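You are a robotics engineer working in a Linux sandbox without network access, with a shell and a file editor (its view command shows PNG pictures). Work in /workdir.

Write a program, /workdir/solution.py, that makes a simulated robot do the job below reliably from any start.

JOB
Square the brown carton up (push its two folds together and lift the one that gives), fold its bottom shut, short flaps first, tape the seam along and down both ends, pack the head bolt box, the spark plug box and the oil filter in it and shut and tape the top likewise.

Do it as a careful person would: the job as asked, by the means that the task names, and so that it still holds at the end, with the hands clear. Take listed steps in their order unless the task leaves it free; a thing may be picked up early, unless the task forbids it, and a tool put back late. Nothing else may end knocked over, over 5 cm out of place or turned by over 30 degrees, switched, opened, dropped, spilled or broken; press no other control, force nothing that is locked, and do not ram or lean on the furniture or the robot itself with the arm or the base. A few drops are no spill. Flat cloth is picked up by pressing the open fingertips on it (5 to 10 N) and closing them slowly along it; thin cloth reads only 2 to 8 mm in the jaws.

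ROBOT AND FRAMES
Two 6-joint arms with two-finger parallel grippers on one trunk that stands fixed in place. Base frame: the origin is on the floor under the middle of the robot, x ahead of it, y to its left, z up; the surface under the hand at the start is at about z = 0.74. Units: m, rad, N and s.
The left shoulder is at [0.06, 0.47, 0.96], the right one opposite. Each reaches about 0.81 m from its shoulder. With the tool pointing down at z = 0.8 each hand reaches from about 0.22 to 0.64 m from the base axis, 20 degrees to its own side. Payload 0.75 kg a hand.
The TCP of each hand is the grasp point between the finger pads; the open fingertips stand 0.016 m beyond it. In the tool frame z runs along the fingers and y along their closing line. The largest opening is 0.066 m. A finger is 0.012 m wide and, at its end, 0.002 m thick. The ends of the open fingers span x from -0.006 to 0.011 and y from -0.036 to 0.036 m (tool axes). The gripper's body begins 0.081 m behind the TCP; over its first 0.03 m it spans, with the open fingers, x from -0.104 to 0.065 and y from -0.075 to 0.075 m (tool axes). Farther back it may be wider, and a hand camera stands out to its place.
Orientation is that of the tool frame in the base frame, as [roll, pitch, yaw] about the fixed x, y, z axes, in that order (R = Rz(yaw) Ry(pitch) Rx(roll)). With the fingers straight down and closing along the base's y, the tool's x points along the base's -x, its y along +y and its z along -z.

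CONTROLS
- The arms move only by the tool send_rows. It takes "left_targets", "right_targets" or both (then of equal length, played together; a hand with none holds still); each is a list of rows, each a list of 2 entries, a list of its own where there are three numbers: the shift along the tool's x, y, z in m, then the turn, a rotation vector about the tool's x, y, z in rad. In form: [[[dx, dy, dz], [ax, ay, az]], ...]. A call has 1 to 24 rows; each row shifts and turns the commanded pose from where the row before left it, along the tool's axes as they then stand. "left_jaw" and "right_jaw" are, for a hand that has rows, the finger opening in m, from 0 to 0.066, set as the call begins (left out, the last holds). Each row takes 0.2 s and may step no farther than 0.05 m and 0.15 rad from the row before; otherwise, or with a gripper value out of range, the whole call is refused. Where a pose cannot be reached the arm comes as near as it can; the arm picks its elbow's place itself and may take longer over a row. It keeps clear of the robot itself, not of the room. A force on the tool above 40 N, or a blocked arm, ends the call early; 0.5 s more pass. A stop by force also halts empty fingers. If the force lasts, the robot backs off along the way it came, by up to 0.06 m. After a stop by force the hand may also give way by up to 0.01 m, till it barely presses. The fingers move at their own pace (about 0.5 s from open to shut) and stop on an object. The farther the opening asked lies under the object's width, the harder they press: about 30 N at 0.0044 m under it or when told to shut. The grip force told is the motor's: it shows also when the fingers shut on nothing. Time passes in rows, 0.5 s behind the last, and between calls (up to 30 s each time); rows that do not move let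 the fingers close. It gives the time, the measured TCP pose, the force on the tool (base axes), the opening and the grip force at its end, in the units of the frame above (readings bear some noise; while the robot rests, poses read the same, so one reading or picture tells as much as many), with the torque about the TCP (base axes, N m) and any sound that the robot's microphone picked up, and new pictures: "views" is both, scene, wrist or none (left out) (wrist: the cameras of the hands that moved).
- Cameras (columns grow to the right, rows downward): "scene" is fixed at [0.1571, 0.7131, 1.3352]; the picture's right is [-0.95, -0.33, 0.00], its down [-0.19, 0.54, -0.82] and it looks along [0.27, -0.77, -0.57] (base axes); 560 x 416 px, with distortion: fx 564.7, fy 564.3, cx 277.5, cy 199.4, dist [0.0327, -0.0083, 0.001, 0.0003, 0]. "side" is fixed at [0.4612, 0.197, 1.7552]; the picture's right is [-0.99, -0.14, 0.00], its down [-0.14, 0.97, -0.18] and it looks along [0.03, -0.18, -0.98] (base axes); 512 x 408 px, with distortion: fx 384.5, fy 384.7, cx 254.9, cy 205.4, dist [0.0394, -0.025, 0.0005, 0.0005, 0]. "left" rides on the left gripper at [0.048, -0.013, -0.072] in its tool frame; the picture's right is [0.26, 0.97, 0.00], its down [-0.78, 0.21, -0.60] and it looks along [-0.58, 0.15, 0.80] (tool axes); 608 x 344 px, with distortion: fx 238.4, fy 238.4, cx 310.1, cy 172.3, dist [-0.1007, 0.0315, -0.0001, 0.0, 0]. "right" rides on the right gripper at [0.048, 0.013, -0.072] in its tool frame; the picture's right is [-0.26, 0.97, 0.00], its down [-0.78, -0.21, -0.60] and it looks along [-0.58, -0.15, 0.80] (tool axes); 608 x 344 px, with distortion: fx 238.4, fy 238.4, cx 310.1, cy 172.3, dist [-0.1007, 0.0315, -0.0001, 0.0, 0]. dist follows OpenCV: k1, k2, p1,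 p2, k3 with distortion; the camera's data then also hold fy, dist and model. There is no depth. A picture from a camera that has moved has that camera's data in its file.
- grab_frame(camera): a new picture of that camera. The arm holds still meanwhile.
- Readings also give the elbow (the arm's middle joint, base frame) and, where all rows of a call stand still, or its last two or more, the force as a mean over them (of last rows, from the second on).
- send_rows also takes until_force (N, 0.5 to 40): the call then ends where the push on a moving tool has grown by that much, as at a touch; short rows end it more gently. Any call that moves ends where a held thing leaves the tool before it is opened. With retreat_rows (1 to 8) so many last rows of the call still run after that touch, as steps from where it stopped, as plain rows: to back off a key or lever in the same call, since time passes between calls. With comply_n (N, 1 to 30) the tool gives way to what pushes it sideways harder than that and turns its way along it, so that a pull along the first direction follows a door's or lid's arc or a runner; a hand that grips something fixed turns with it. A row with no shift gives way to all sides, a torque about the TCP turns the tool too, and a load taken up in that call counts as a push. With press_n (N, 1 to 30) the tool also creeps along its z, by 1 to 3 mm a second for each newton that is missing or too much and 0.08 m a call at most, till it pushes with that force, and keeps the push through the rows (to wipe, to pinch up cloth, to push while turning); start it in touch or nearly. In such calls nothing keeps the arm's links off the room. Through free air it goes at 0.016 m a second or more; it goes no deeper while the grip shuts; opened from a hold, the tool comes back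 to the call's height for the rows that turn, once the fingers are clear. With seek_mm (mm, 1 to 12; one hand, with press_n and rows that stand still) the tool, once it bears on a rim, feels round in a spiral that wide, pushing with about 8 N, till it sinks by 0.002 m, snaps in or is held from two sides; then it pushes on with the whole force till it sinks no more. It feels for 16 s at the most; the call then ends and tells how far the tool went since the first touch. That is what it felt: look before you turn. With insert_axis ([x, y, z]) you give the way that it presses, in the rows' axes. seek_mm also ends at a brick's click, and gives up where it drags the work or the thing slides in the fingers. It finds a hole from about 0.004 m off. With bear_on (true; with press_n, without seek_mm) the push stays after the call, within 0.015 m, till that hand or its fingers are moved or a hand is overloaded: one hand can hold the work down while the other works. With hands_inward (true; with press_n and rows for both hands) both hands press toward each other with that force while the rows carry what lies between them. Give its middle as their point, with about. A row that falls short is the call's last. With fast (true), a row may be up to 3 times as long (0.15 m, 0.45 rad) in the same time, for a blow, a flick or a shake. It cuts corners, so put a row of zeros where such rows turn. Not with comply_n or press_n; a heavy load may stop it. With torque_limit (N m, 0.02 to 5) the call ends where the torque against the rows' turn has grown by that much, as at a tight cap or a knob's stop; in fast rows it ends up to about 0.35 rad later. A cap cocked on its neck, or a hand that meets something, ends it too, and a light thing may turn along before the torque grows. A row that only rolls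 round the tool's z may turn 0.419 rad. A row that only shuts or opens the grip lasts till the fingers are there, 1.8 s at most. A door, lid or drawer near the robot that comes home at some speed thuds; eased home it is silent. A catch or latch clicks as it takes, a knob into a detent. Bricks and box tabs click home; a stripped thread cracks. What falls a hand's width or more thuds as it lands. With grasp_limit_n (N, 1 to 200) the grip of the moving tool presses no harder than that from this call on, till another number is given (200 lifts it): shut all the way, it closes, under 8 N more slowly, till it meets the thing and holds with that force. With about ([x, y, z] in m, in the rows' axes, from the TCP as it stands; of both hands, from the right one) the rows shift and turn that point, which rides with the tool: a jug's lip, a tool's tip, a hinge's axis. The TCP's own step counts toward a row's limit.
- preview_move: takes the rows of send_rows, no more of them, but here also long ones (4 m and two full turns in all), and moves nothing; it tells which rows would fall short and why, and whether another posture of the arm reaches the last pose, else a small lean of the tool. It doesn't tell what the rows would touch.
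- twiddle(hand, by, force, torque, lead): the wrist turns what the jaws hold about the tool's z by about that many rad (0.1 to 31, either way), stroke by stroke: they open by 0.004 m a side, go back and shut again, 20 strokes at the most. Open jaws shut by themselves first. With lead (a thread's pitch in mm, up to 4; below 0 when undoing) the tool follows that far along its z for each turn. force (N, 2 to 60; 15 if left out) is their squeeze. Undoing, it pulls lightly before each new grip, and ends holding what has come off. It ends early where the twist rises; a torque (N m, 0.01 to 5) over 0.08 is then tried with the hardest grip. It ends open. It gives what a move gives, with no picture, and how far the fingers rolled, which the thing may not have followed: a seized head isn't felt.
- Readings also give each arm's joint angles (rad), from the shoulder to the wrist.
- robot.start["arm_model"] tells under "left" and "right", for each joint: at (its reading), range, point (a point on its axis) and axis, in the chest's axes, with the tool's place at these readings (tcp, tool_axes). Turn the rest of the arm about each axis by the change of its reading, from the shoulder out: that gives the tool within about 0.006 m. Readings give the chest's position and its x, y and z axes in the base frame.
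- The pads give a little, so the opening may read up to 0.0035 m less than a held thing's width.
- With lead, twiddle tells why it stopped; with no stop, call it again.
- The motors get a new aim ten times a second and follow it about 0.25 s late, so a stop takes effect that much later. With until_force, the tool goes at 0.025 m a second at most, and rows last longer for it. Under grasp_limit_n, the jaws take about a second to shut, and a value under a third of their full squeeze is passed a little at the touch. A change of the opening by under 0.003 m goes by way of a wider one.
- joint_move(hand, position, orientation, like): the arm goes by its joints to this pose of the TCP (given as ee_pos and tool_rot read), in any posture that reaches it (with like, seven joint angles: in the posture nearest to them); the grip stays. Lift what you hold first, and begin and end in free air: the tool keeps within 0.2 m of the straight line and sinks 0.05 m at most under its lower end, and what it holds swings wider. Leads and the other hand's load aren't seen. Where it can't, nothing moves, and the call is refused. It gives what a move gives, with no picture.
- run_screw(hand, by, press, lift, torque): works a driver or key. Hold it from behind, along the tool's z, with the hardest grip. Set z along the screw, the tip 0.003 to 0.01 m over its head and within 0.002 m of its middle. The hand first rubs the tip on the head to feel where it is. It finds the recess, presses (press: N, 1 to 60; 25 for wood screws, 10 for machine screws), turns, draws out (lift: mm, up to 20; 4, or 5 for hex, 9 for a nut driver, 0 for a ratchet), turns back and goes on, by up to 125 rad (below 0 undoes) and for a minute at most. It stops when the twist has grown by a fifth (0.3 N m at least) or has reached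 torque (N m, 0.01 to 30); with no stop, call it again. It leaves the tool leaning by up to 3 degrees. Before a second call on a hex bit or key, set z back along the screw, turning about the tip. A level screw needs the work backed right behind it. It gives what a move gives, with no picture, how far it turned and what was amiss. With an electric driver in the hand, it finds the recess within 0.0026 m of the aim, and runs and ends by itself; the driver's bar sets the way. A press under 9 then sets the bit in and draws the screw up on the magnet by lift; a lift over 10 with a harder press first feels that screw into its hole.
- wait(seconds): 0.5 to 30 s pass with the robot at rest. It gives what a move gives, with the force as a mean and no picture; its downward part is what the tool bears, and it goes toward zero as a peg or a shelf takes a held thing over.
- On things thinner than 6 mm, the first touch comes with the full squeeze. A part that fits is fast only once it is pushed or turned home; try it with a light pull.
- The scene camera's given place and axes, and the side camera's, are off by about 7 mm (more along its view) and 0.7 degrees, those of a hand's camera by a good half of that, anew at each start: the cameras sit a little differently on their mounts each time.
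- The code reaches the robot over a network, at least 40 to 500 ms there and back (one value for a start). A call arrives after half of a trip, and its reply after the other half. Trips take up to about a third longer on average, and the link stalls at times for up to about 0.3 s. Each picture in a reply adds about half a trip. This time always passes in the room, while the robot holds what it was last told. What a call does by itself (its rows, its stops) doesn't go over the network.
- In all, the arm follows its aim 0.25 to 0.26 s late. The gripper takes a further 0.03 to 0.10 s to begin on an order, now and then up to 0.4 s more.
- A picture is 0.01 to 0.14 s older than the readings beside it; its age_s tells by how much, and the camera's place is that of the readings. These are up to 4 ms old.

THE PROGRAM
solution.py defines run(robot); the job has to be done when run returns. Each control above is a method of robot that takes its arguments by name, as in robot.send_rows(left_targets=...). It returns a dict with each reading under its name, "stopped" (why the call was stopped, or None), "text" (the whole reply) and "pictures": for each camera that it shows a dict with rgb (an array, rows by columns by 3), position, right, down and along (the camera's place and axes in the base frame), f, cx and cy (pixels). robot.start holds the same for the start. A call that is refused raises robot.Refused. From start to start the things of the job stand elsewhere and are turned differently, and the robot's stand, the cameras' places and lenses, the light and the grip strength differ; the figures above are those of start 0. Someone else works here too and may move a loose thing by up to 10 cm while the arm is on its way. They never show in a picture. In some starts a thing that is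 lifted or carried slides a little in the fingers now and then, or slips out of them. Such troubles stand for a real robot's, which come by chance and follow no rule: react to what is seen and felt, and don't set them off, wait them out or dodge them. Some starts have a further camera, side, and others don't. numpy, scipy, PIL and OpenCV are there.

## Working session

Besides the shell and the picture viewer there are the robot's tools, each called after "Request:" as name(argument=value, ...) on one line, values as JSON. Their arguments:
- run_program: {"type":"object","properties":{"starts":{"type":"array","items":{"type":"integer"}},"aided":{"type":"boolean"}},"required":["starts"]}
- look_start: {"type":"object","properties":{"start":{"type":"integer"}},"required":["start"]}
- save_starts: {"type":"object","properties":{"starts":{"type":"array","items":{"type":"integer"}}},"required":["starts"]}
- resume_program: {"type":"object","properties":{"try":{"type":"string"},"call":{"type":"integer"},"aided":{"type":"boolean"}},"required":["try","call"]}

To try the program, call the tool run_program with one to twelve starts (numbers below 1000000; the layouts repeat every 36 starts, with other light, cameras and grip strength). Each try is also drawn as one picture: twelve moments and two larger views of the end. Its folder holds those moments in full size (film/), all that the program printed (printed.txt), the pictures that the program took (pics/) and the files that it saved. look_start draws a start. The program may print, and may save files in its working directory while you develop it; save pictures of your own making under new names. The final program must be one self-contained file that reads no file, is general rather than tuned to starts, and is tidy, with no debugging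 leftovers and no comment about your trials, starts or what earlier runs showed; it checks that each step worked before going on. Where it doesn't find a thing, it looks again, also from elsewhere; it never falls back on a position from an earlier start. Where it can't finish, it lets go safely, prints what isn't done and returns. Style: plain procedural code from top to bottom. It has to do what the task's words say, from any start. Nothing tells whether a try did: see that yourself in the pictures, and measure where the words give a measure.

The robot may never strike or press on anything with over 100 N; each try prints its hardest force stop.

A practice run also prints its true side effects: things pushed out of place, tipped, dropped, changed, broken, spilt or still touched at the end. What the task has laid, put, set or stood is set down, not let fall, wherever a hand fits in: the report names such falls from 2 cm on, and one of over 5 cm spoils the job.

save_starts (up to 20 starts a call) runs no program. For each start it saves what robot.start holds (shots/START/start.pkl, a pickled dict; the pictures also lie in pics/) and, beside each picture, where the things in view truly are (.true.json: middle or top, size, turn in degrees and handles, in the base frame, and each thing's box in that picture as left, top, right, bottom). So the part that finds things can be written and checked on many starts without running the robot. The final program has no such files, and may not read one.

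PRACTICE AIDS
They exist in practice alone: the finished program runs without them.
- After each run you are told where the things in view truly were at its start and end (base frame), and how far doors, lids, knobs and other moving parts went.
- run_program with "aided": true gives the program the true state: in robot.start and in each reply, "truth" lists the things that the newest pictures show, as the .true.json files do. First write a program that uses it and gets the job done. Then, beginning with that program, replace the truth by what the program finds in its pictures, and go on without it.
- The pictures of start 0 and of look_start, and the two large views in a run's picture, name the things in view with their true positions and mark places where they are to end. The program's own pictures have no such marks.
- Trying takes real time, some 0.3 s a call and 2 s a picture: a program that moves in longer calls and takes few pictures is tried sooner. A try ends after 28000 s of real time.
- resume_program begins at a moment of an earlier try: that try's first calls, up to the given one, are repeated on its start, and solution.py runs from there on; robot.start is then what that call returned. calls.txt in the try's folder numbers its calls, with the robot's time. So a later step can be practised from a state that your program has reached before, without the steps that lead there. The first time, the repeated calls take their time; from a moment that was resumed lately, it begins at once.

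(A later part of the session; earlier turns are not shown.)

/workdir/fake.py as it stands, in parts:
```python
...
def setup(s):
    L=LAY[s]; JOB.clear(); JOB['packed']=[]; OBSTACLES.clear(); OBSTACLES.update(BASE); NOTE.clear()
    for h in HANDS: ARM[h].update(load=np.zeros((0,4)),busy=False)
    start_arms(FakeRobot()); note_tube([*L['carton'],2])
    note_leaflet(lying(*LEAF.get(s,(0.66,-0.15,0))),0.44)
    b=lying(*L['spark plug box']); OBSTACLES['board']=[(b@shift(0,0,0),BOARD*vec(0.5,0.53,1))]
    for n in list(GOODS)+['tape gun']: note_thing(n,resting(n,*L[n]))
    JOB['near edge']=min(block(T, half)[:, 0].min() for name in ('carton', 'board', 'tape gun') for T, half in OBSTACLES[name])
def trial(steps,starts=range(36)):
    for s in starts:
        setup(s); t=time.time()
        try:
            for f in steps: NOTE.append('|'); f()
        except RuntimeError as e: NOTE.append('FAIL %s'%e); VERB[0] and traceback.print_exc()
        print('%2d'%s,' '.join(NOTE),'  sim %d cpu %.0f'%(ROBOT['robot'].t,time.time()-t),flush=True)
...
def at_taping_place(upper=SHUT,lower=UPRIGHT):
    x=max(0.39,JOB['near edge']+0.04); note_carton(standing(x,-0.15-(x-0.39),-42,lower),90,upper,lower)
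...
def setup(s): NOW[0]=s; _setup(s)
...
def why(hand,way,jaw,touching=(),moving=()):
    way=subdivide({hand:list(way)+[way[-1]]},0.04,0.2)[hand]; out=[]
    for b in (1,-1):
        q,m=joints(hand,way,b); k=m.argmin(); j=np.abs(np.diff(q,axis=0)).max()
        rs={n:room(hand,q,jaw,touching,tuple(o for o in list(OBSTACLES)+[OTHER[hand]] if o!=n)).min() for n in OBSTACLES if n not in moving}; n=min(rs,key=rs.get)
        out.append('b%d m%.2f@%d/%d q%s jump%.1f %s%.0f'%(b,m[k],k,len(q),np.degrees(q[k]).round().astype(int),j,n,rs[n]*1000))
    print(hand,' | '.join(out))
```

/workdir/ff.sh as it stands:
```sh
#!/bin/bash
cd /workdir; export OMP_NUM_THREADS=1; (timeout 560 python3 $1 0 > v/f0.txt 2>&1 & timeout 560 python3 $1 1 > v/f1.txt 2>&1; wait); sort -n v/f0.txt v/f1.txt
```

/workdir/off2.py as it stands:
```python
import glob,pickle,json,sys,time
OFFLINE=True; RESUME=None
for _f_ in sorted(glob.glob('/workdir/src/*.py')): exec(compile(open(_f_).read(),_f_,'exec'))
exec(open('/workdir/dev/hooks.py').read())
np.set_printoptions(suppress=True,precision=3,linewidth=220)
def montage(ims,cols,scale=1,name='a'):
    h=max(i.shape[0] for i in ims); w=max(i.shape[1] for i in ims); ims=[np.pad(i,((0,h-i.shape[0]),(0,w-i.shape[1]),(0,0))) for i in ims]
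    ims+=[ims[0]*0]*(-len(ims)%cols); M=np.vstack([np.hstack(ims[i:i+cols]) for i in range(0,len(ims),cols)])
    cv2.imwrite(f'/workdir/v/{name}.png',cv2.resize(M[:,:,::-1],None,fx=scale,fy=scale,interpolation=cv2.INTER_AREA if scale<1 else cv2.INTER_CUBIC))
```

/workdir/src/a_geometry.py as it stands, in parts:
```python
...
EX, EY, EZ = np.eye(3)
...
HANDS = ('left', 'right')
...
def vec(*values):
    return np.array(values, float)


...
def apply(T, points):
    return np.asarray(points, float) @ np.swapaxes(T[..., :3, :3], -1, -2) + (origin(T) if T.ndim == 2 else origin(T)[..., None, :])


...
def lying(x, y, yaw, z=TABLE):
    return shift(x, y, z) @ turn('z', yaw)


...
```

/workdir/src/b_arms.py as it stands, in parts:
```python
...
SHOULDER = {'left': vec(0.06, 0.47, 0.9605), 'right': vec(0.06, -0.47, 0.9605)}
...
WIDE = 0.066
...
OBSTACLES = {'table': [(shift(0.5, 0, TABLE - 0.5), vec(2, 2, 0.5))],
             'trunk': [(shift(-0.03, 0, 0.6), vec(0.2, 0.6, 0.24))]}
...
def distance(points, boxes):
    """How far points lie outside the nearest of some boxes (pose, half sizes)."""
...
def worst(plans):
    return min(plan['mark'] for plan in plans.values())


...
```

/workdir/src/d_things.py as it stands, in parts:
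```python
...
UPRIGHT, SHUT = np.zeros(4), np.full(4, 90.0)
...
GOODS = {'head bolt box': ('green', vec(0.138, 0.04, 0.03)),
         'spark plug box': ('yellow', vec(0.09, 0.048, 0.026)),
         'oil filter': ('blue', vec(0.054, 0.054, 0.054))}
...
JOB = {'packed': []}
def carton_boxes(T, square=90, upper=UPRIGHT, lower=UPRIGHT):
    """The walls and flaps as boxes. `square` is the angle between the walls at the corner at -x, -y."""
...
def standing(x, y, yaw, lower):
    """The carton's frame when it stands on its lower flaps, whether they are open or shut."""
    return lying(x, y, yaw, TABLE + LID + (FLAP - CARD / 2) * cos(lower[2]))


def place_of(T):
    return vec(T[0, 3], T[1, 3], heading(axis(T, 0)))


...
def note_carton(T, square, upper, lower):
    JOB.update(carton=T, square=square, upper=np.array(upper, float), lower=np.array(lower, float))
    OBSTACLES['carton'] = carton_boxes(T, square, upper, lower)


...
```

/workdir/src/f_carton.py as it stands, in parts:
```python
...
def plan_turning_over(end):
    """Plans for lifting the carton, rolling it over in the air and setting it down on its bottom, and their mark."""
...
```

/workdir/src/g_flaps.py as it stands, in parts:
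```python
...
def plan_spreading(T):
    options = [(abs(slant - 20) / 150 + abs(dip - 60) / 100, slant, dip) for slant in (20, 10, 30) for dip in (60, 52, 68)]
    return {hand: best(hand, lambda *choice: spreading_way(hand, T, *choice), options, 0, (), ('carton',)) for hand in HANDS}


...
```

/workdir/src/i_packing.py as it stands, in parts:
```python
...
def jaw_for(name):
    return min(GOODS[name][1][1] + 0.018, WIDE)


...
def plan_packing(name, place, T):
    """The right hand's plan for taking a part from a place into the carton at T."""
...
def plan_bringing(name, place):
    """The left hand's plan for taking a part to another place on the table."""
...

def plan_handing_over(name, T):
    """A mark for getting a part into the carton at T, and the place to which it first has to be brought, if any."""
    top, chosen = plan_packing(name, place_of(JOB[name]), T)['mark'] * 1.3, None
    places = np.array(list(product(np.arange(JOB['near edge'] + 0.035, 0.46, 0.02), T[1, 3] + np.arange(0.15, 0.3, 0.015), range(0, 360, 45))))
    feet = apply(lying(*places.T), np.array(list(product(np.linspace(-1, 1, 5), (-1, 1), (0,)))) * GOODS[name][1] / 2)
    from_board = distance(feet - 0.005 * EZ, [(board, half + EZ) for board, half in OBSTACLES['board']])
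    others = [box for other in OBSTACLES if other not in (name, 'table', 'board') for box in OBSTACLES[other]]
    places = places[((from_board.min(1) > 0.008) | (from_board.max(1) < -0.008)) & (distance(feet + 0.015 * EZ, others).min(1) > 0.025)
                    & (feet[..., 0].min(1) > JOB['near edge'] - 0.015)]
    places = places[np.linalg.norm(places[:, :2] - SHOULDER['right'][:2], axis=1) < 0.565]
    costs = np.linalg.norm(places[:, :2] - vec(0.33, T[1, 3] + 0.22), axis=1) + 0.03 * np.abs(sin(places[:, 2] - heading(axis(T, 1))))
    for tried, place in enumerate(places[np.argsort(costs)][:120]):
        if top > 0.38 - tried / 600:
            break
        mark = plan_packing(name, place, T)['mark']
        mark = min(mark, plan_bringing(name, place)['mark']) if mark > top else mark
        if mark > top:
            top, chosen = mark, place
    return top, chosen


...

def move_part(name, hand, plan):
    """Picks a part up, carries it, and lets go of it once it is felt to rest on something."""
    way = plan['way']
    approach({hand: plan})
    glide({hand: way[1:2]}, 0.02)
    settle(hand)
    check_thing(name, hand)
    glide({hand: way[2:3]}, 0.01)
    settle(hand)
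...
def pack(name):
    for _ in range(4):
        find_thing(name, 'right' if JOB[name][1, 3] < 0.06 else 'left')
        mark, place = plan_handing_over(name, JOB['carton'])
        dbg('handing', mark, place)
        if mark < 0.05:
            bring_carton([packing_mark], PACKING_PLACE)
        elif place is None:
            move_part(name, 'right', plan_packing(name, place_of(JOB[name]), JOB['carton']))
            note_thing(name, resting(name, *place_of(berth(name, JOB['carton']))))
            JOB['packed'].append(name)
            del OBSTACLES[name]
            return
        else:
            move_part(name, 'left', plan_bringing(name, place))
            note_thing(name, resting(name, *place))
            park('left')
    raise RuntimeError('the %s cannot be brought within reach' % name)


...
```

```bash
cd /workdir && cat > f5.py <<'E'
exec(open('/workdir/fake.py').read())
for s in (23,26,21,12):
    setup(s); at_taping_place(); print(s,JOB['near edge'],place_of(JOB['carton']))
    for pl in [(0.39,-0.09,-82),(0.37,-0.13,-74),(0.37,-0.17,-74),(0.37,-0.17,-58),(0.35,-0.21,-90),(0.39,-0.17,-90),(0.39,-0.15,-42)]:
        T=standing(*pl,SHUT); p,m=plan_turning_over(T)
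        print('  ',pl,'spread %.2f'%worst(plan_spreading(T)),'turn %.2f'%m,{h:round(p[h]['mark'],2) for h in p})
        if s in(23,26) and pl[1]==-0.13:
            for h in HANDS: why(h,p[h]['way'],WIDE,(),('carton',))
E
OMP_NUM_THREADS=1 python3 f5.py 2>&1 | tail -50
```

```text
23 0.27630144747943497 [  0.39  -0.15 -42.  ]
   (0.39, -0.09, -82) spread -0.58 turn -1.26 {'left': np.float64(-0.27), 'right': np.float64(0.65)}
   (0.37, -0.13, -74) spread 0.41 turn -0.47 {'left': np.float64(0.37), 'right': np.float64(0.65)}
left b1 m-0.06@8/42 q[  62   27  116  177   38 -178] jump6.1 trunk9 | b-1 m0.13@34/42 q[ 55  24 105 -98 -14 -95] jump0.5 trunk9
right b1 m0.19@0/42 q[ 11  54  40  42 115  61] jump0.3 table53 | b-1 m-0.17@0/42 q[  11   54   40 -138 -115 -119] jump6.1 table53
   (0.37, -0.17, -74) spread -1.08 turn -0.23 {'left': np.float64(0.37), 'right': np.float64(0.65)}
   (0.37, -0.17, -58) spread -0.23 turn -0.31 {'left': np.float64(0.23), 'right': np.float64(0.61)}
   (0.35, -0.21, -90) spread -2.73 turn 0.37 {'left': np.float64(0.37), 'right': np.float64(0.65)}
   (0.39, -0.17, -90) spread -2.61 turn 0.27 {'left': np.float64(0.27), 'right': np.float64(0.65)}
   (0.39, -0.15, -42) spread 0.52 turn -0.47 {'left': np.float64(0.17), 'right': np.float64(-0.22)}
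26 0.2434990363275747 [  0.39  -0.15 -42.  ]
   (0.39, -0.09, -82) spread -0.58 turn -0.40 {'left': np.float64(0.4), 'right': np.float64(-0.4)}
   (0.37, -0.13, -74) spread 0.41 turn -0.40 {'left': np.float64(0.37), 'right': np.float64(-0.4)}
left b1 m-0.06@8/42 q[  62   27  116  177   38 -178] jump6.1 trunk9 | b-1 m0.16@33/42 q[  55   21  108  -81  -16 -111] jump0.5 trunk9
right b1 m0.19@0/42 q[ 11  54  40  42 115  61] jump0.3 leaflet-10 | b-1 m-0.17@0/42 q[  11   54   40 -138 -115 -119] jump6.1 leaflet-10
   (0.37, -0.17, -74) spread -1.08 turn -0.40 {'left': np.float64(0.37), 'right': np.float64(-0.4)}
   (0.37, -0.17, -58) spread -0.23 turn -0.36 {'left': np.float64(0.17), 'right': np.float64(-0.36)}
   (0.35, -0.21, -90) spread -2.73 turn -0.17 {'left': np.float64(-0.17), 'right': np.float64(0.2)}
   (0.39, -0.17, -90) spread -2.61 turn -0.40 {'left': np.float64(0.37), 'right': np.float64(-0.4)}
   (0.39, -0.15, -42) spread 0.52 turn -1.03 {'left': np.float64(0.17), 'right': np.float64(-1.03)}
21 0.29411071697810215 [  0.39  -0.15 -42.  ]
   (0.39, -0.09, -82) spread -0.58 turn -0.91 {'left': np.float64(0.4), 'right': np.float64(0.65)}
   (0.37, -0.13, -74) spread 0.41 turn -0.62 {'left': np.float64(0.37), 'right': np.float64(0.65)}
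   (0.37, -0.17, -74) spread -1.08 turn 0.37 {'left': np.float64(0.37), 'right': np.float64(0.65)}
   (0.37, -0.17, -58) spread -0.23 turn 0.23 {'left': np.float64(0.23), 'right': np.float64(0.61)}
   (0.35, -0.21, -90) spread -2.73 turn 0.37 {'left': np.float64(0.37), 'right': np.float64(0.65)}
   (0.39, -0.17, -90) spread -2.61 turn 0.37 {'left': np.float64(0.37), 'right': np.float64(0.65)}
   (0.39, -0.15, -42) spread 0.52 turn -0.22 {'left': np.float64(0.17), 'right': np.float64(-0.22)}
12 0.2636534251387041 [  0.39  -0.15 -42.  ]
   (0.39, -0.09, -82) spread -0.58 turn -0.62 {'left': np.float64(0.4), 'right': np.float64(0.65)}
   (0.37, -0.13, -74) spread 0.41 turn -0.14 {'left': np.float64(0.37), 'right': np.float64(0.65)}
   (0.37, -0.17, -74) spread -1.08 turn 0.37 {'left': np.float64(0.37), 'right': np.float64(0.65)}
   (0.37, -0.17, -58) spread -0.23 turn 0.23 {'left': np.float64(0.23), 'right': np.float64(0.61)}
   (0.35, -0.21, -90) spread -2.73 turn 0.37 {'left': np.float64(0.37), 'right': np.float64(0.65)}
   (0.39, -0.17, -90) spread -2.61 turn 0.37 {'left': np.float64(0.37), 'right': np.float64(0.65)}
   (0.39, -0.15, -42) spread 0.52 turn -0.22 {'left': np.float64(0.17), 'right': np.float64(-0.22)}
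```

```bash
cd /workdir && cat > f4.py <<'E'
exec(open('/workdir/fake.py').read())
def packall():
    for n in GOODS: NOTE.append(n[:1]); pack(n)
trial([lambda:at_taping_place(),turn_over,make_ready_for_packing,packall,fold_short_flaps,fold_long_flaps],[s for s in range(int(sys.argv[1]),36,2) if s not in(23,26,12,21)])
E
./ff.sh f4.py
```

```text
(no output)
```

```bash
cd /workdir && cat > f5.py <<'E'
exec(open('/workdir/fake.py').read())
setup(0); 
note_carton(standing(0.41,-0.21,-90,SHUT),90,vec(0,0,-65,-65),SHUT); T=JOB['carton']
for n in GOODS:
    t=time.time(); p=plan_packing(n,place_of(JOB[n]),T); print(n,p['mark'],p['choice'],time.time()-t)
    for pl in [(0.33,0.01,0),(0.33,0.01,90),(0.36,-0.01,0),(0.40,-0.03,0),(0.30,0.02,0)]:
        t=time.time(); p=plan_packing(n,vec(*pl),T); print('  ',pl,p['mark'],p['choice'],'%.2f'%(time.time()-t),end=' '); why('right',p['way'],p['jaw'],('table','board','carton'),(n,))
        t=time.time(); p=plan_bringing(n,vec(*pl)); print('       bring',p['mark'],p['choice'],'%.2f'%(time.time()-t))
E
OMP_NUM_THREADS=1 timeout 300 python3 f5.py 2>&1 | tail -50
```

```text
head bolt box -8.718402962091336 [0, 0, 0] 0.012562751770019531
   (0.33, 0.01, 0) 0.4950928157746215 [0, 0, 0] 0.03 right b1 m0.28@4/35 q[61 54 61  0 65 61] jump0.2 carton12 | b-1 m-0.09@0/35 q[  61   47   57  180  -77 -119] jump0.2 carton12
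       bring 0.6258288030399006 [180, 0, 1] 0.05
   (0.33, 0.01, 90) 0.4950928157746215 [0, 0, 1] 0.02 right b1 m0.28@4/35 q[ 61  54  61   0  65 -29] jump0.2 carton12 | b-1 m-0.09@0/35 q[  61   47   57 -180  -77  151] jump6.3 carton12
       bring 0.6258288030398967 [0, 0, 0] 0.04
   (0.36, -0.01, 0) 0.31999999999999956 [180, 0, 1] 0.03 right b1 m0.29@4/41 q[  57   54   61    0   65 -123] jump0.2 carton8 | b-1 m-0.09@0/41 q[  57   46   58 -180  -76   57] jump6.2 carton8
       bring 0.49239364975212513 [0, 20, 0] 0.04
   (0.4, -0.03, 0) -0.48000000000000137 [0, 0, 0] 0.02 right b1 m0.23@10/30 q[52 46 36  0 98 52] jump0.3 carton-12 | b-1 m-0.09@0/30 q[  52   48   54  180  -78 -128] jump0.3 carton-12
       bring -0.48000000000000265 [0, 20, 0] 0.04
   (0.3, 0.02, 0) 0.4950928157746215 [0, 0, 0] 0.02 right b1 m0.30@4/35 q[64 53 63  0 64 64] jump0.2 carton12 | b-1 m-0.09@0/35 q[  64   45   59  180  -75 -116] jump0.2 carton12
       bring 0.6258288030399006 [180, 0, 1] 0.05
spark plug box -7.992222084214046 [0, 0, 0] 0.012123823165893555
   (0.33, 0.01, 0) 0.21582543022703696 [0, 0, 1] 0.02 right b1 m0.28@4/36 q[61 54 61  0 65 61] jump0.1 carton5 | b-1 m-0.09@0/36 q[  61   47   57  180  -76 -119] jump6.3 carton5
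       bring -0.09653025199921887 [180, 0, 1] 0.04
   (0.33, 0.01, 90) 0.21582543022703696 [0, 0, 1] 0.02 right b1 m0.28@4/42 q[ 61  54  61   0  65 -29] jump0.2 carton5 | b-1 m-0.09@0/42 q[  61   47   57 -180  -76  151] jump6.3 carton5
       bring -0.09653025199922054 [0, 0, 0] 0.04
   (0.36, -0.01, 0) 0.21582543022703696 [0, 0, 1] 0.02 right b1 m0.28@4/36 q[57 54 61  0 65 57] jump0.1 carton5 | b-1 m-0.09@0/36 q[  57   46   58  180  -76 -123] jump6.3 carton5
       bring -0.09653025199921887 [180, 0, 1] 0.04
   (0.4, -0.03, 0) -0.4800000000000025 [180, 0, 0] 0.02 right b1 m-0.03@16/36 q[  48   28   69    0   83 -177] jump6.1 carton-12 | b-1 m-0.09@0/36 q[  52   48   54 -180  -78   52] jump0.2 carton-12
       bring -0.4799999999999993 [180, -20, 1] 0.04
   (0.3, 0.02, 0) 0.21582543022703696 [0, 0, 1] 0.02 right b1 m0.30@4/36 q[64 53 63  0 64 64] jump0.1 carton5 | b-1 m-0.09@0/36 q[  64   45   59  180  -75 -116] jump6.3 carton5
       bring -0.09653025199921887 [180, 0, 1] 0.04
oil filter -7.626758994138287 [0, 0, 0] 0.040822744369506836
   (0.33, 0.01, 0) 0.4151574135442541 [0, 0, 0] 0.08 right b1 m0.24@10/30 q[61 45 37  0 99 61] jump0.2 carton10 | b-1 m-0.09@0/30 q[  61   46   56  180  -78 -119] jump0.2 carton10
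       bring 1 [90, 0, 0] 0.01
   (0.33, 0.01, 90) 0.4151574135442541 [0, 0, 1] 0.09 right b1 m0.24@10/36 q[ 61  45  37   0  99 -29] jump0.2 carton10 | b-1 m-0.09@0/36 q[  61   46   56 -180  -78  151] jump6.3 carton10
       bring 1 [90, 0, 1] 0.02
   (0.36, -0.01, 0) 0.4151574135442541 [45, 0, 1] 0.09 right b1 m0.26@10/30 q[57 44 38  0 98 12] jump0.2 carton10 | b-1 m-0.09@0/30 q[  57   45   57  180  -78 -168] jump0.2 carton10
       bring 1 [90, -20, 0] 0.06
   (0.4, -0.03, 0) 0.19951226764720983 [45, 0, 1] 0.08 right b1 m0.16@10/30 q[ 52  47  32   0 101   7] jump0.2 carton5 | b-1 m-0.09@0/30 q[  52   47   53  180  -79 -173] jump0.2 carton5
       bring 0.9929202313833015 [90, -20, 0] 0.10
   (0.3, 0.02, 0) 0.4151574135442541 [0, 0, 0] 0.08 right b1 m0.31@10/36 q[64 43 40  0 97 64] jump0.1 carton10 | b-1 m-0.09@0/36 q[  64   45   58  180  -77 -116] jump0.1 carton10
       bring 1 [90, 0, 0] 0.01
```

```bash
cd /workdir && python3 - <<'E'
p='src/i_packing.py'; s=open(p).read()
a=s.index('def plan_handing_over'); b=s.index('def move_part')
s=s[:a]+'''def handover_places(name, T):
    """Free and level places for a part beside the carton at T that the right hand can reach, the handiest first."""
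    places = np.array(list(product(np.arange(JOB['near edge'] + 0.035, 0.46, 0.02), T[1, 3] + np.arange(0.165, 0.32, 0.015), range(0, 180, 30))))
    places = places[np.linalg.norm(places[:, :2] - SHOULDER['right'][:2], axis=1) < 0.565]
    feet = apply(lying(*places.T), np.array(list(product(np.linspace(-1, 1, 5), (-1, 1), (0,)))) * GOODS[name][1] / 2)
    from_board = distance(feet, [(board, half + EZ) for board, half in OBSTACLES['board']])
    others = [box for other in OBSTACLES if other not in (name, 'table', 'board') for box in OBSTACLES[other]]
    free = distance(feet + 0.015 * EZ, others).min(1)
    costs = np.linalg.norm(places[:, :2] - vec(0.32, 0), axis=1) / 4 - np.minimum(free, 0.08)
    usable = ((from_board.min(1) > 0.006) | (from_board.max(1) < -0.012)) & (free > 0.025) & (feet[..., 0].min(1) > JOB['near edge'] - 0.015)
    return places[usable][np.argsort(costs[usable])]


def plan_handing_over(name, T):
    """A mark for getting a part into the carton at T, and the place to which it first has to be brought, if any."""
    top, chosen = plan_packing(name, place_of(JOB[name]), T)['mark'] + 0.15, None
    for tried, place in enumerate(handover_places(name, T)[:50]):
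        if top > 0.4 - tried / 80:
            break
        mark = plan_packing(name, place, T)['mark']
        mark = min(mark, plan_bringing(name, place)['mark'] + 0.2) if mark > top else mark
        if mark > top:
            top, chosen = mark, place
    return top, chosen


def packing_mark(T):
    """How well the right hand can take the parts into the carton if it stands at T."""
    standing_now = OBSTACLES['carton']
    OBSTACLES['carton'] = carton_boxes(T, JOB['square'], JOB['upper'], JOB['lower'])
    mark = 1
    for name in GOODS:
        if name not in JOB['packed'] and mark > 0:
            places = [place_of(JOB[name]), *handover_places(name, T)[:2]]
            mark = min(mark, 0.5 + max(plan_packing(name, place, T)['mark'] for place in places))
    OBSTACLES['carton'] = standing_now
    return mark


'''+s[b:]
s=s.replace("return min(GOODS[name][1][1] + 0.018, WIDE)","return min(GOODS[name][1][1] + 0.015, WIDE)")
s=s.replace("if mark < 0.05:","if mark < -0.1:")
open(p,'w').write(s)
E
sed -i 's/timeout 560/timeout ${2:-560}/g' ff.sh; ./ff.sh f4.py 400
```

```text
 0 | | @0.37,-0.05,-82 m0.5 n55 0.5/0.6 | 1.0/1.0 @0.37,-0.19,-90 m0.6 n43 1.0/0.6 | h >0.32,0.02,0 0.7 0.5 s >0.30,0.04,0 -0.0 0.2 o >0.30,0.04,90 1.0 0.3 | @0.41,-0.17,-42 m0.3 n97 0.5/0.3 1.0/1.0 | 0.9/1.0   sim 538 cpu 30
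 1 | | @0.37,-0.05,-82 m0.5 n55 0.5/0.6 | 1.0/1.0 @0.37,-0.21,-98 m0.7 n40 0.9/0.8 | h >0.34,0.02,0 0.6 0.5 s >0.32,0.02,0 -0.0 0.2 o >0.32,0.02,90 1.0 0.4 | @0.39,-0.19,-50 m0.4 n75 0.4/0.5 1.0/1.0 | 0.7/1.0   sim 533 cpu 17
 2 | | @0.37,-0.07,-74 m0.5 n62 0.5/0.6 | 1.0/1.0 @0.39,-0.19,-98 m0.7 n28 0.9/1.0 | h >0.31,0.02,30 0.6 0.5 s >0.31,0.04,0 -0.0 0.2 o >0.29,0.04,120 1.0 0.4 | @0.39,-0.19,-50 m0.4 n75 0.4/0.5 1.0/1.0 | 0.7/1.0   sim 527 cpu 26
 3 | | @0.37,-0.05,-82 m0.5 n55 0.5/0.6 | 1.0/1.0 @0.43,-0.21,-82 m0.7 n28 1.0/0.8 | h >0.33,0.00,30 0.1 0.5 s >0.33,0.00,0 -0.0 0.2 o >0.33,0.00,0 1.0 0.4 | @0.39,-0.19,-50 m0.4 n75 0.4/0.5 1.0/1.0 | 0.7/1.0   sim 516 cpu 18
 4 | | @0.37,-0.05,-74 m0.6 n53 0.6/0.6 | 1.0/1.0 @0.39,-0.21,-82 m0.7 n28 1.0/0.9 | h >0.38,-0.01,0 >0.38,-0.01,0 >0.38,-0.01,0 >0.38,-0.01,0 FAIL the head bolt box cannot be brought within reach   sim 176 cpu 17
 5 | | @0.39,-0.03,-82 m0.5 n56 0.5/0.6 | 0.9/1.0 @0.43,-0.23,-82 m0.7 n28 0.9/0.9 | h >0.39,-0.02,90 0.0 0.5 s >0.39,-0.02,0 -0.1 0.2 o >0.39,-0.02,0 0.5 0.4 | @0.39,-0.19,-50 m0.4 n75 0.4/0.9 1.0/1.0 | 0.7/1.0   sim 511 cpu 12
 6 | | @0.39,-0.07,-74 m0.4 n70 0.4/0.6 | 0.9/1.0 @0.39,-0.19,-98 m0.7 n28 0.8/0.9 | h >0.31,0.02,0 0.5 0.5 s >0.27,0.01,60 -0.0 0.2 o >0.27,0.04,0 1.0 0.4 | @0.39,-0.19,-50 m0.4 n75 0.4/0.5 1.0/1.0 | 0.7/1.0   sim 531 cpu 18
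 7 | | @0.37,-0.05,-82 m0.5 n55 0.5/0.6 | 1.0/1.0 @0.37,-0.21,-90 m0.7 n28 1.0/1.0 | h >0.36,0.00,0 0.7 0.5 s >0.34,0.02,0 -0.0 0.2 o >0.34,0.02,90 1.0 0.3 | @0.39,-0.19,-50 m0.4 n76 0.4/0.5 1.0/1.0 | 0.7/1.0   sim 530 cpu 27
 8 | | @0.33,-0.09,-82 m0.5 n69 0.5/0.6 | 1.0/0.9 @0.43,-0.21,-82 m0.7 n28 0.9/0.8 | h >0.32,0.00,0 0.6 0.5 s >0.32,0.00,30 -0.0 0.2 o >0.32,0.00,0 1.0 0.4 | @0.39,-0.19,-50 m0.4 n75 0.4/0.8 1.0/1.0 | 0.7/1.0   sim 533 cpu 16
 9 | | @0.37,-0.05,-74 m0.6 n53 0.6/0.6 | 1.0/1.0 @0.39,-0.23,-82 m0.7 n28 1.0/1.0 | h >0.37,-0.00,90 -0.1 0.5 s >0.37,-0.00,90 -0.1 0.2 o >0.37,-0.00,90 1.0 0.4 | @0.39,-0.19,-50 m0.4 n75 0.4/0.7 1.0/1.0 | 0.7/1.0   sim 528 cpu 14
10 | | @0.37,-0.07,-74 m0.5 n59 0.5/0.6 | 1.0/1.0 @0.43,-0.21,-82 m0.7 n28 1.0/1.0 | h >0.33,0.00,30 0.7 0.5 s >0.31,0.00,30 -0.1 0.2 o >0.31,0.00,30 1.0 0.4 | @0.39,-0.19,-50 m0.4 n75 0.4/1.0 1.0/1.0 | 0.7/1.0   sim 523 cpu 14
11 | | @0.37,-0.13,-74 m0.4 n81 0.4/0.6 | 0.4/1.0 @0.43,-0.21,-82 m0.7 n28 0.8/1.0 | h >0.35,-0.01,0 0.6 0.5 s >0.33,0.00,0 -0.0 0.2 o >0.33,0.02,60 1.0 0.4 | @0.39,-0.19,-50 m0.4 n75 0.4/1.0 1.0/1.0 | 0.7/1.0   sim 519 cpu 18
13 | | @0.33,-0.09,-82 m0.5 n69 0.5/0.6 | 1.0/0.9 @0.41,-0.19,-98 m0.7 n28 0.7/1.0 | h >0.32,0.02,30 0.7 0.5 s >0.30,0.04,0 -0.0 0.2 o >0.30,0.02,120 0.9 0.4 | @0.39,-0.19,-50 m0.4 n75 0.4/0.5 1.0/1.0 | 0.7/1.0   sim 539 cpu 16
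14 | | @0.37,-0.05,-82 m0.5 n55 0.5/0.6 | 1.0/1.0 @0.39,-0.21,-90 m0.7 n28 1.0/0.7 | h >0.33,0.02,0 0.7 0.5 s >0.33,0.02,0 -0.0 0.2 o >0.33,0.02,0 1.0 0.4 | @0.39,-0.19,-50 m0.4 n75 0.4/0.5 1.0/1.0 | 0.7/1.0   sim 506 cpu 18
15 | | @0.33,-0.09,-82 m0.5 n69 0.5/0.6 | 1.0/0.9 @0.39,-0.23,-82 m0.7 n28 1.0/0.9 | h >0.33,-0.00,0 0.7 0.5 s >0.31,-0.00,0 -0.0 0.2 o >0.31,-0.00,60 1.0 0.4 | @0.39,-0.19,-50 m0.4 n75 0.4/0.9 1.0/1.0 | 0.7/1.0   sim 543 cpu 15
16 | | @0.37,-0.05,-74 m0.6 n53 0.6/0.6 | 1.0/1.0 @0.39,-0.21,-90 m0.7 n28 1.0/0.8 | h >0.35,0.00,90 0.7 0.5 s >0.35,0.00,0 -0.0 0.2 o >0.35,0.00,0 1.0 0.4 | @0.41,-0.19,-42 m0.3 n88 0.5/0.3 1.0/1.0 | 0.7/1.0   sim 523 cpu 17
17 | | @0.35,-0.09,-82 m0.4 n68 0.5/0.6 | 0.8/1.0 @0.37,-0.23,-82 m0.5 n62 1.0/1.0 | h >0.33,0.02,90 0.6 0.4 s >0.33,-0.00,0 -0.0 0.2 o >0.33,-0.00,90 1.0 0.4 | @0.39,-0.19,-50 m0.4 n75 0.4/1.0 1.0/1.0 | 0.7/1.0   sim 527 cpu 23
18 | | @0.37,-0.05,-82 m0.5 n55 0.5/0.6 | 1.0/1.0 @0.41,-0.19,-98 m0.7 n28 0.7/1.0 | h >0.32,0.02,30 0.7 0.5 s >0.30,0.02,30 -0.0 0.2 o >0.30,0.02,120 1.0 0.4 | @0.39,-0.19,-50 m0.4 n75 0.4/0.8 1.0/1.0 | 0.7/1.0   sim 532 cpu 13
19 | | @0.37,-0.05,-82 m0.5 n55 0.5/0.6 | 1.0/1.0 @0.39,-0.19,-98 m0.7 n28 0.9/0.8 | h >0.33,0.02,0 0.4 0.4 s >0.31,0.04,0 -0.0 0.2 o >0.29,0.04,120 1.0 0.4 | @0.41,-0.17,-42 m0.3 n97 0.5/0.3 1.0/1.0 | 0.9/1.0   sim 541 cpu 19
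20 | | @0.37,-0.05,-82 m0.5 n55 0.5/0.6 | 1.0/1.0 @0.41,-0.19,-98 m0.7 n28 0.7/1.0 | h >0.31,0.02,30 0.6 0.5 s >0.29,0.04,0 0.0 0.2 o >0.29,0.02,120 1.0 0.4 | @0.39,-0.19,-50 m0.4 n75 0.4/0.5 1.0/1.0 | 0.7/1.0   sim 529 cpu 14
22 | | @0.37,-0.05,-82 m0.5 n55 0.5/0.6 | 1.0/1.0 @0.41,-0.19,-98 m0.7 n28 0.7/1.0 | h >0.31,0.02,30 0.6 0.5 s >0.31,0.04,30 0.0 0.2 o >0.29,0.02,120 1.0 0.4 | @0.39,-0.19,-50 m0.3 n87 0.4/0.5 1.0/1.0 | 0.7/1.0   sim 531 cpu 21
24 | | @0.39,-0.05,-74 m0.5 n58 0.5/0.6 | 1.0/1.0 @0.37,-0.21,-98 m0.7 n40 0.9/1.0 | h >0.35,0.00,0 0.5 0.5 s >0.33,0.02,0 0.0 0.2 o >0.33,0.02,90 1.0 0.4 | @0.41,-0.19,-42 m0.3 n88 0.5/0.3 1.0/1.0 | 0.7/1.0   sim 549 cpu 17
25 | | @0.37,-0.05,-82 m0.5 n55 0.5/0.6 | 1.0/1.0 @0.41,-0.21,-82 m0.7 n28 1.0/1.0 | h >0.32,0.00,0 0.5 0.5 s >0.32,0.02,0 -0.0 0.2 o >0.32,0.02,150 1.0 0.4 | @0.39,-0.19,-50 m0.4 n75 0.4/1.0 1.0/1.0 | 0.7/1.0   sim 546 cpu 16
27 | | @0.37,-0.05,-82 m0.5 n55 0.5/0.6 | 1.0/1.0 @0.39,-0.21,-90 m0.7 n28 1.0/1.0 | h >0.35,0.00,0 0.5 0.5 s >0.33,0.02,0 -0.0 0.2 o >0.33,0.02,90 1.0 0.4 | @0.39,-0.19,-50 m0.4 n75 0.4/0.5 1.0/1.0 | 0.7/1.0   sim 527 cpu 14
28 | | @0.37,-0.05,-82 m0.5 n55 0.5/0.6 | 1.0/1.0 @0.43,-0.21,-82 m0.7 n28 1.0/1.0 | h >0.33,0.02,30 0.5 0.5 s >0.33,0.02,150 -0.1 0.2 o >0.31,0.00,90 1.0 0.4 | @0.39,-0.19,-50 m0.4 n75 0.4/1.0 1.0/1.0 | 0.7/1.0   sim 535 cpu 14
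29 | | @0.35,-0.07,-82 m0.5 n60 0.5/0.6 | 1.0/1.0 @0.35,-0.19,-90 m0.5 n74 1.0/0.6 | h >0.32,0.02,0 0.7 0.5 s >0.30,0.04,0 -0.0 0.2 o >0.30,0.04,90 1.0 0.4 | @0.41,-0.15,-42 m0.2 n1583 0.5/0.2 1.0/1.0 | 1.0/1.0   sim 534 cpu 35
30 | | @0.37,-0.05,-82 m0.5 n55 0.5/0.6 | 1.0/1.0 @0.41,-0.21,-82 m0.7 n28 1.0/0.8 | h >0.35,0.00,0 0.3 0.5 s >0.33,0.02,0 0.0 0.2 o >0.33,0.02,0 1.0 0.4 | @0.41,-0.19,-42 m0.3 n88 0.5/0.3 1.0/1.0 | 0.7/1.0   sim 524 cpu 20
31 | | @0.39,-0.05,-74 m0.5 n58 0.5/0.6 | 1.0/1.0 @0.43,-0.21,-82 m0.7 n28 0.9/1.0 | h >0.34,0.02,0 0.7 0.4 s >0.32,0.00,0 -0.0 0.2 o >0.32,0.00,90 1.0 0.4 | @0.39,-0.19,-50 m0.4 n75 0.4/1.0 1.0/1.0 | 0.7/1.0   sim 527 cpu 14
32 | | @0.37,-0.07,-74 m0.5 n59 0.5/0.6 | 1.0/1.0 @0.39,-0.19,-98 m0.7 n28 0.9/0.9 | h >0.31,0.02,0 0.5 0.5 s >0.31,0.04,0 -0.0 0.2 o >0.29,0.04,120 1.0 0.4 | @0.39,-0.19,-50 m0.4 n75 0.4/0.5 1.0/1.0 | 0.7/1.0   sim 530 cpu 16
33 | | @0.37,-0.05,-74 m0.6 n53 0.6/0.6 | 1.0/1.0 @0.39,-0.23,-82 m0.7 n28 1.0/1.0 | h >0.39,-0.02,0 0.6 0.5 s >0.37,-0.00,0 -0.0 0.2 o >0.37,-0.00,90 1.0 0.4 | @0.39,-0.19,-50 m0.4 n75 0.4/1.0 1.0/1.0 | 0.7/1.0   sim 546 cpu 12
34 | | @0.39,-0.05,-82 m0.5 n58 0.5/0.6 | 0.7/1.0 @0.37,-0.21,-90 m0.7 n28 1.0/1.0 | h >0.32,0.02,0 0.6 0.5 s >0.32,0.02,0 -0.0 0.2 o >0.32,0.02,0 1.0 0.4 | @0.39,-0.19,-50 m0.4 n75 0.4/0.8 1.0/1.0 | 0.7/1.0   sim 531 cpu 14
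35 | | @0.33,-0.11,-82 m0.4 n74 0.4/0.6 | 0.8/0.9 @0.41,-0.21,-82 m0.7 n28 0.8/1.0 | h >0.32,0.02,150 0.7 0.5 s >0.32,0.00,150 0.0 0.2 o >0.32,0.02,150 1.0 0.4 | @0.39,-0.19,-50 m0.4 n75 0.4/1.0 1.0/1.0 | 0.7/1.0   sim 541 cpu 14
```

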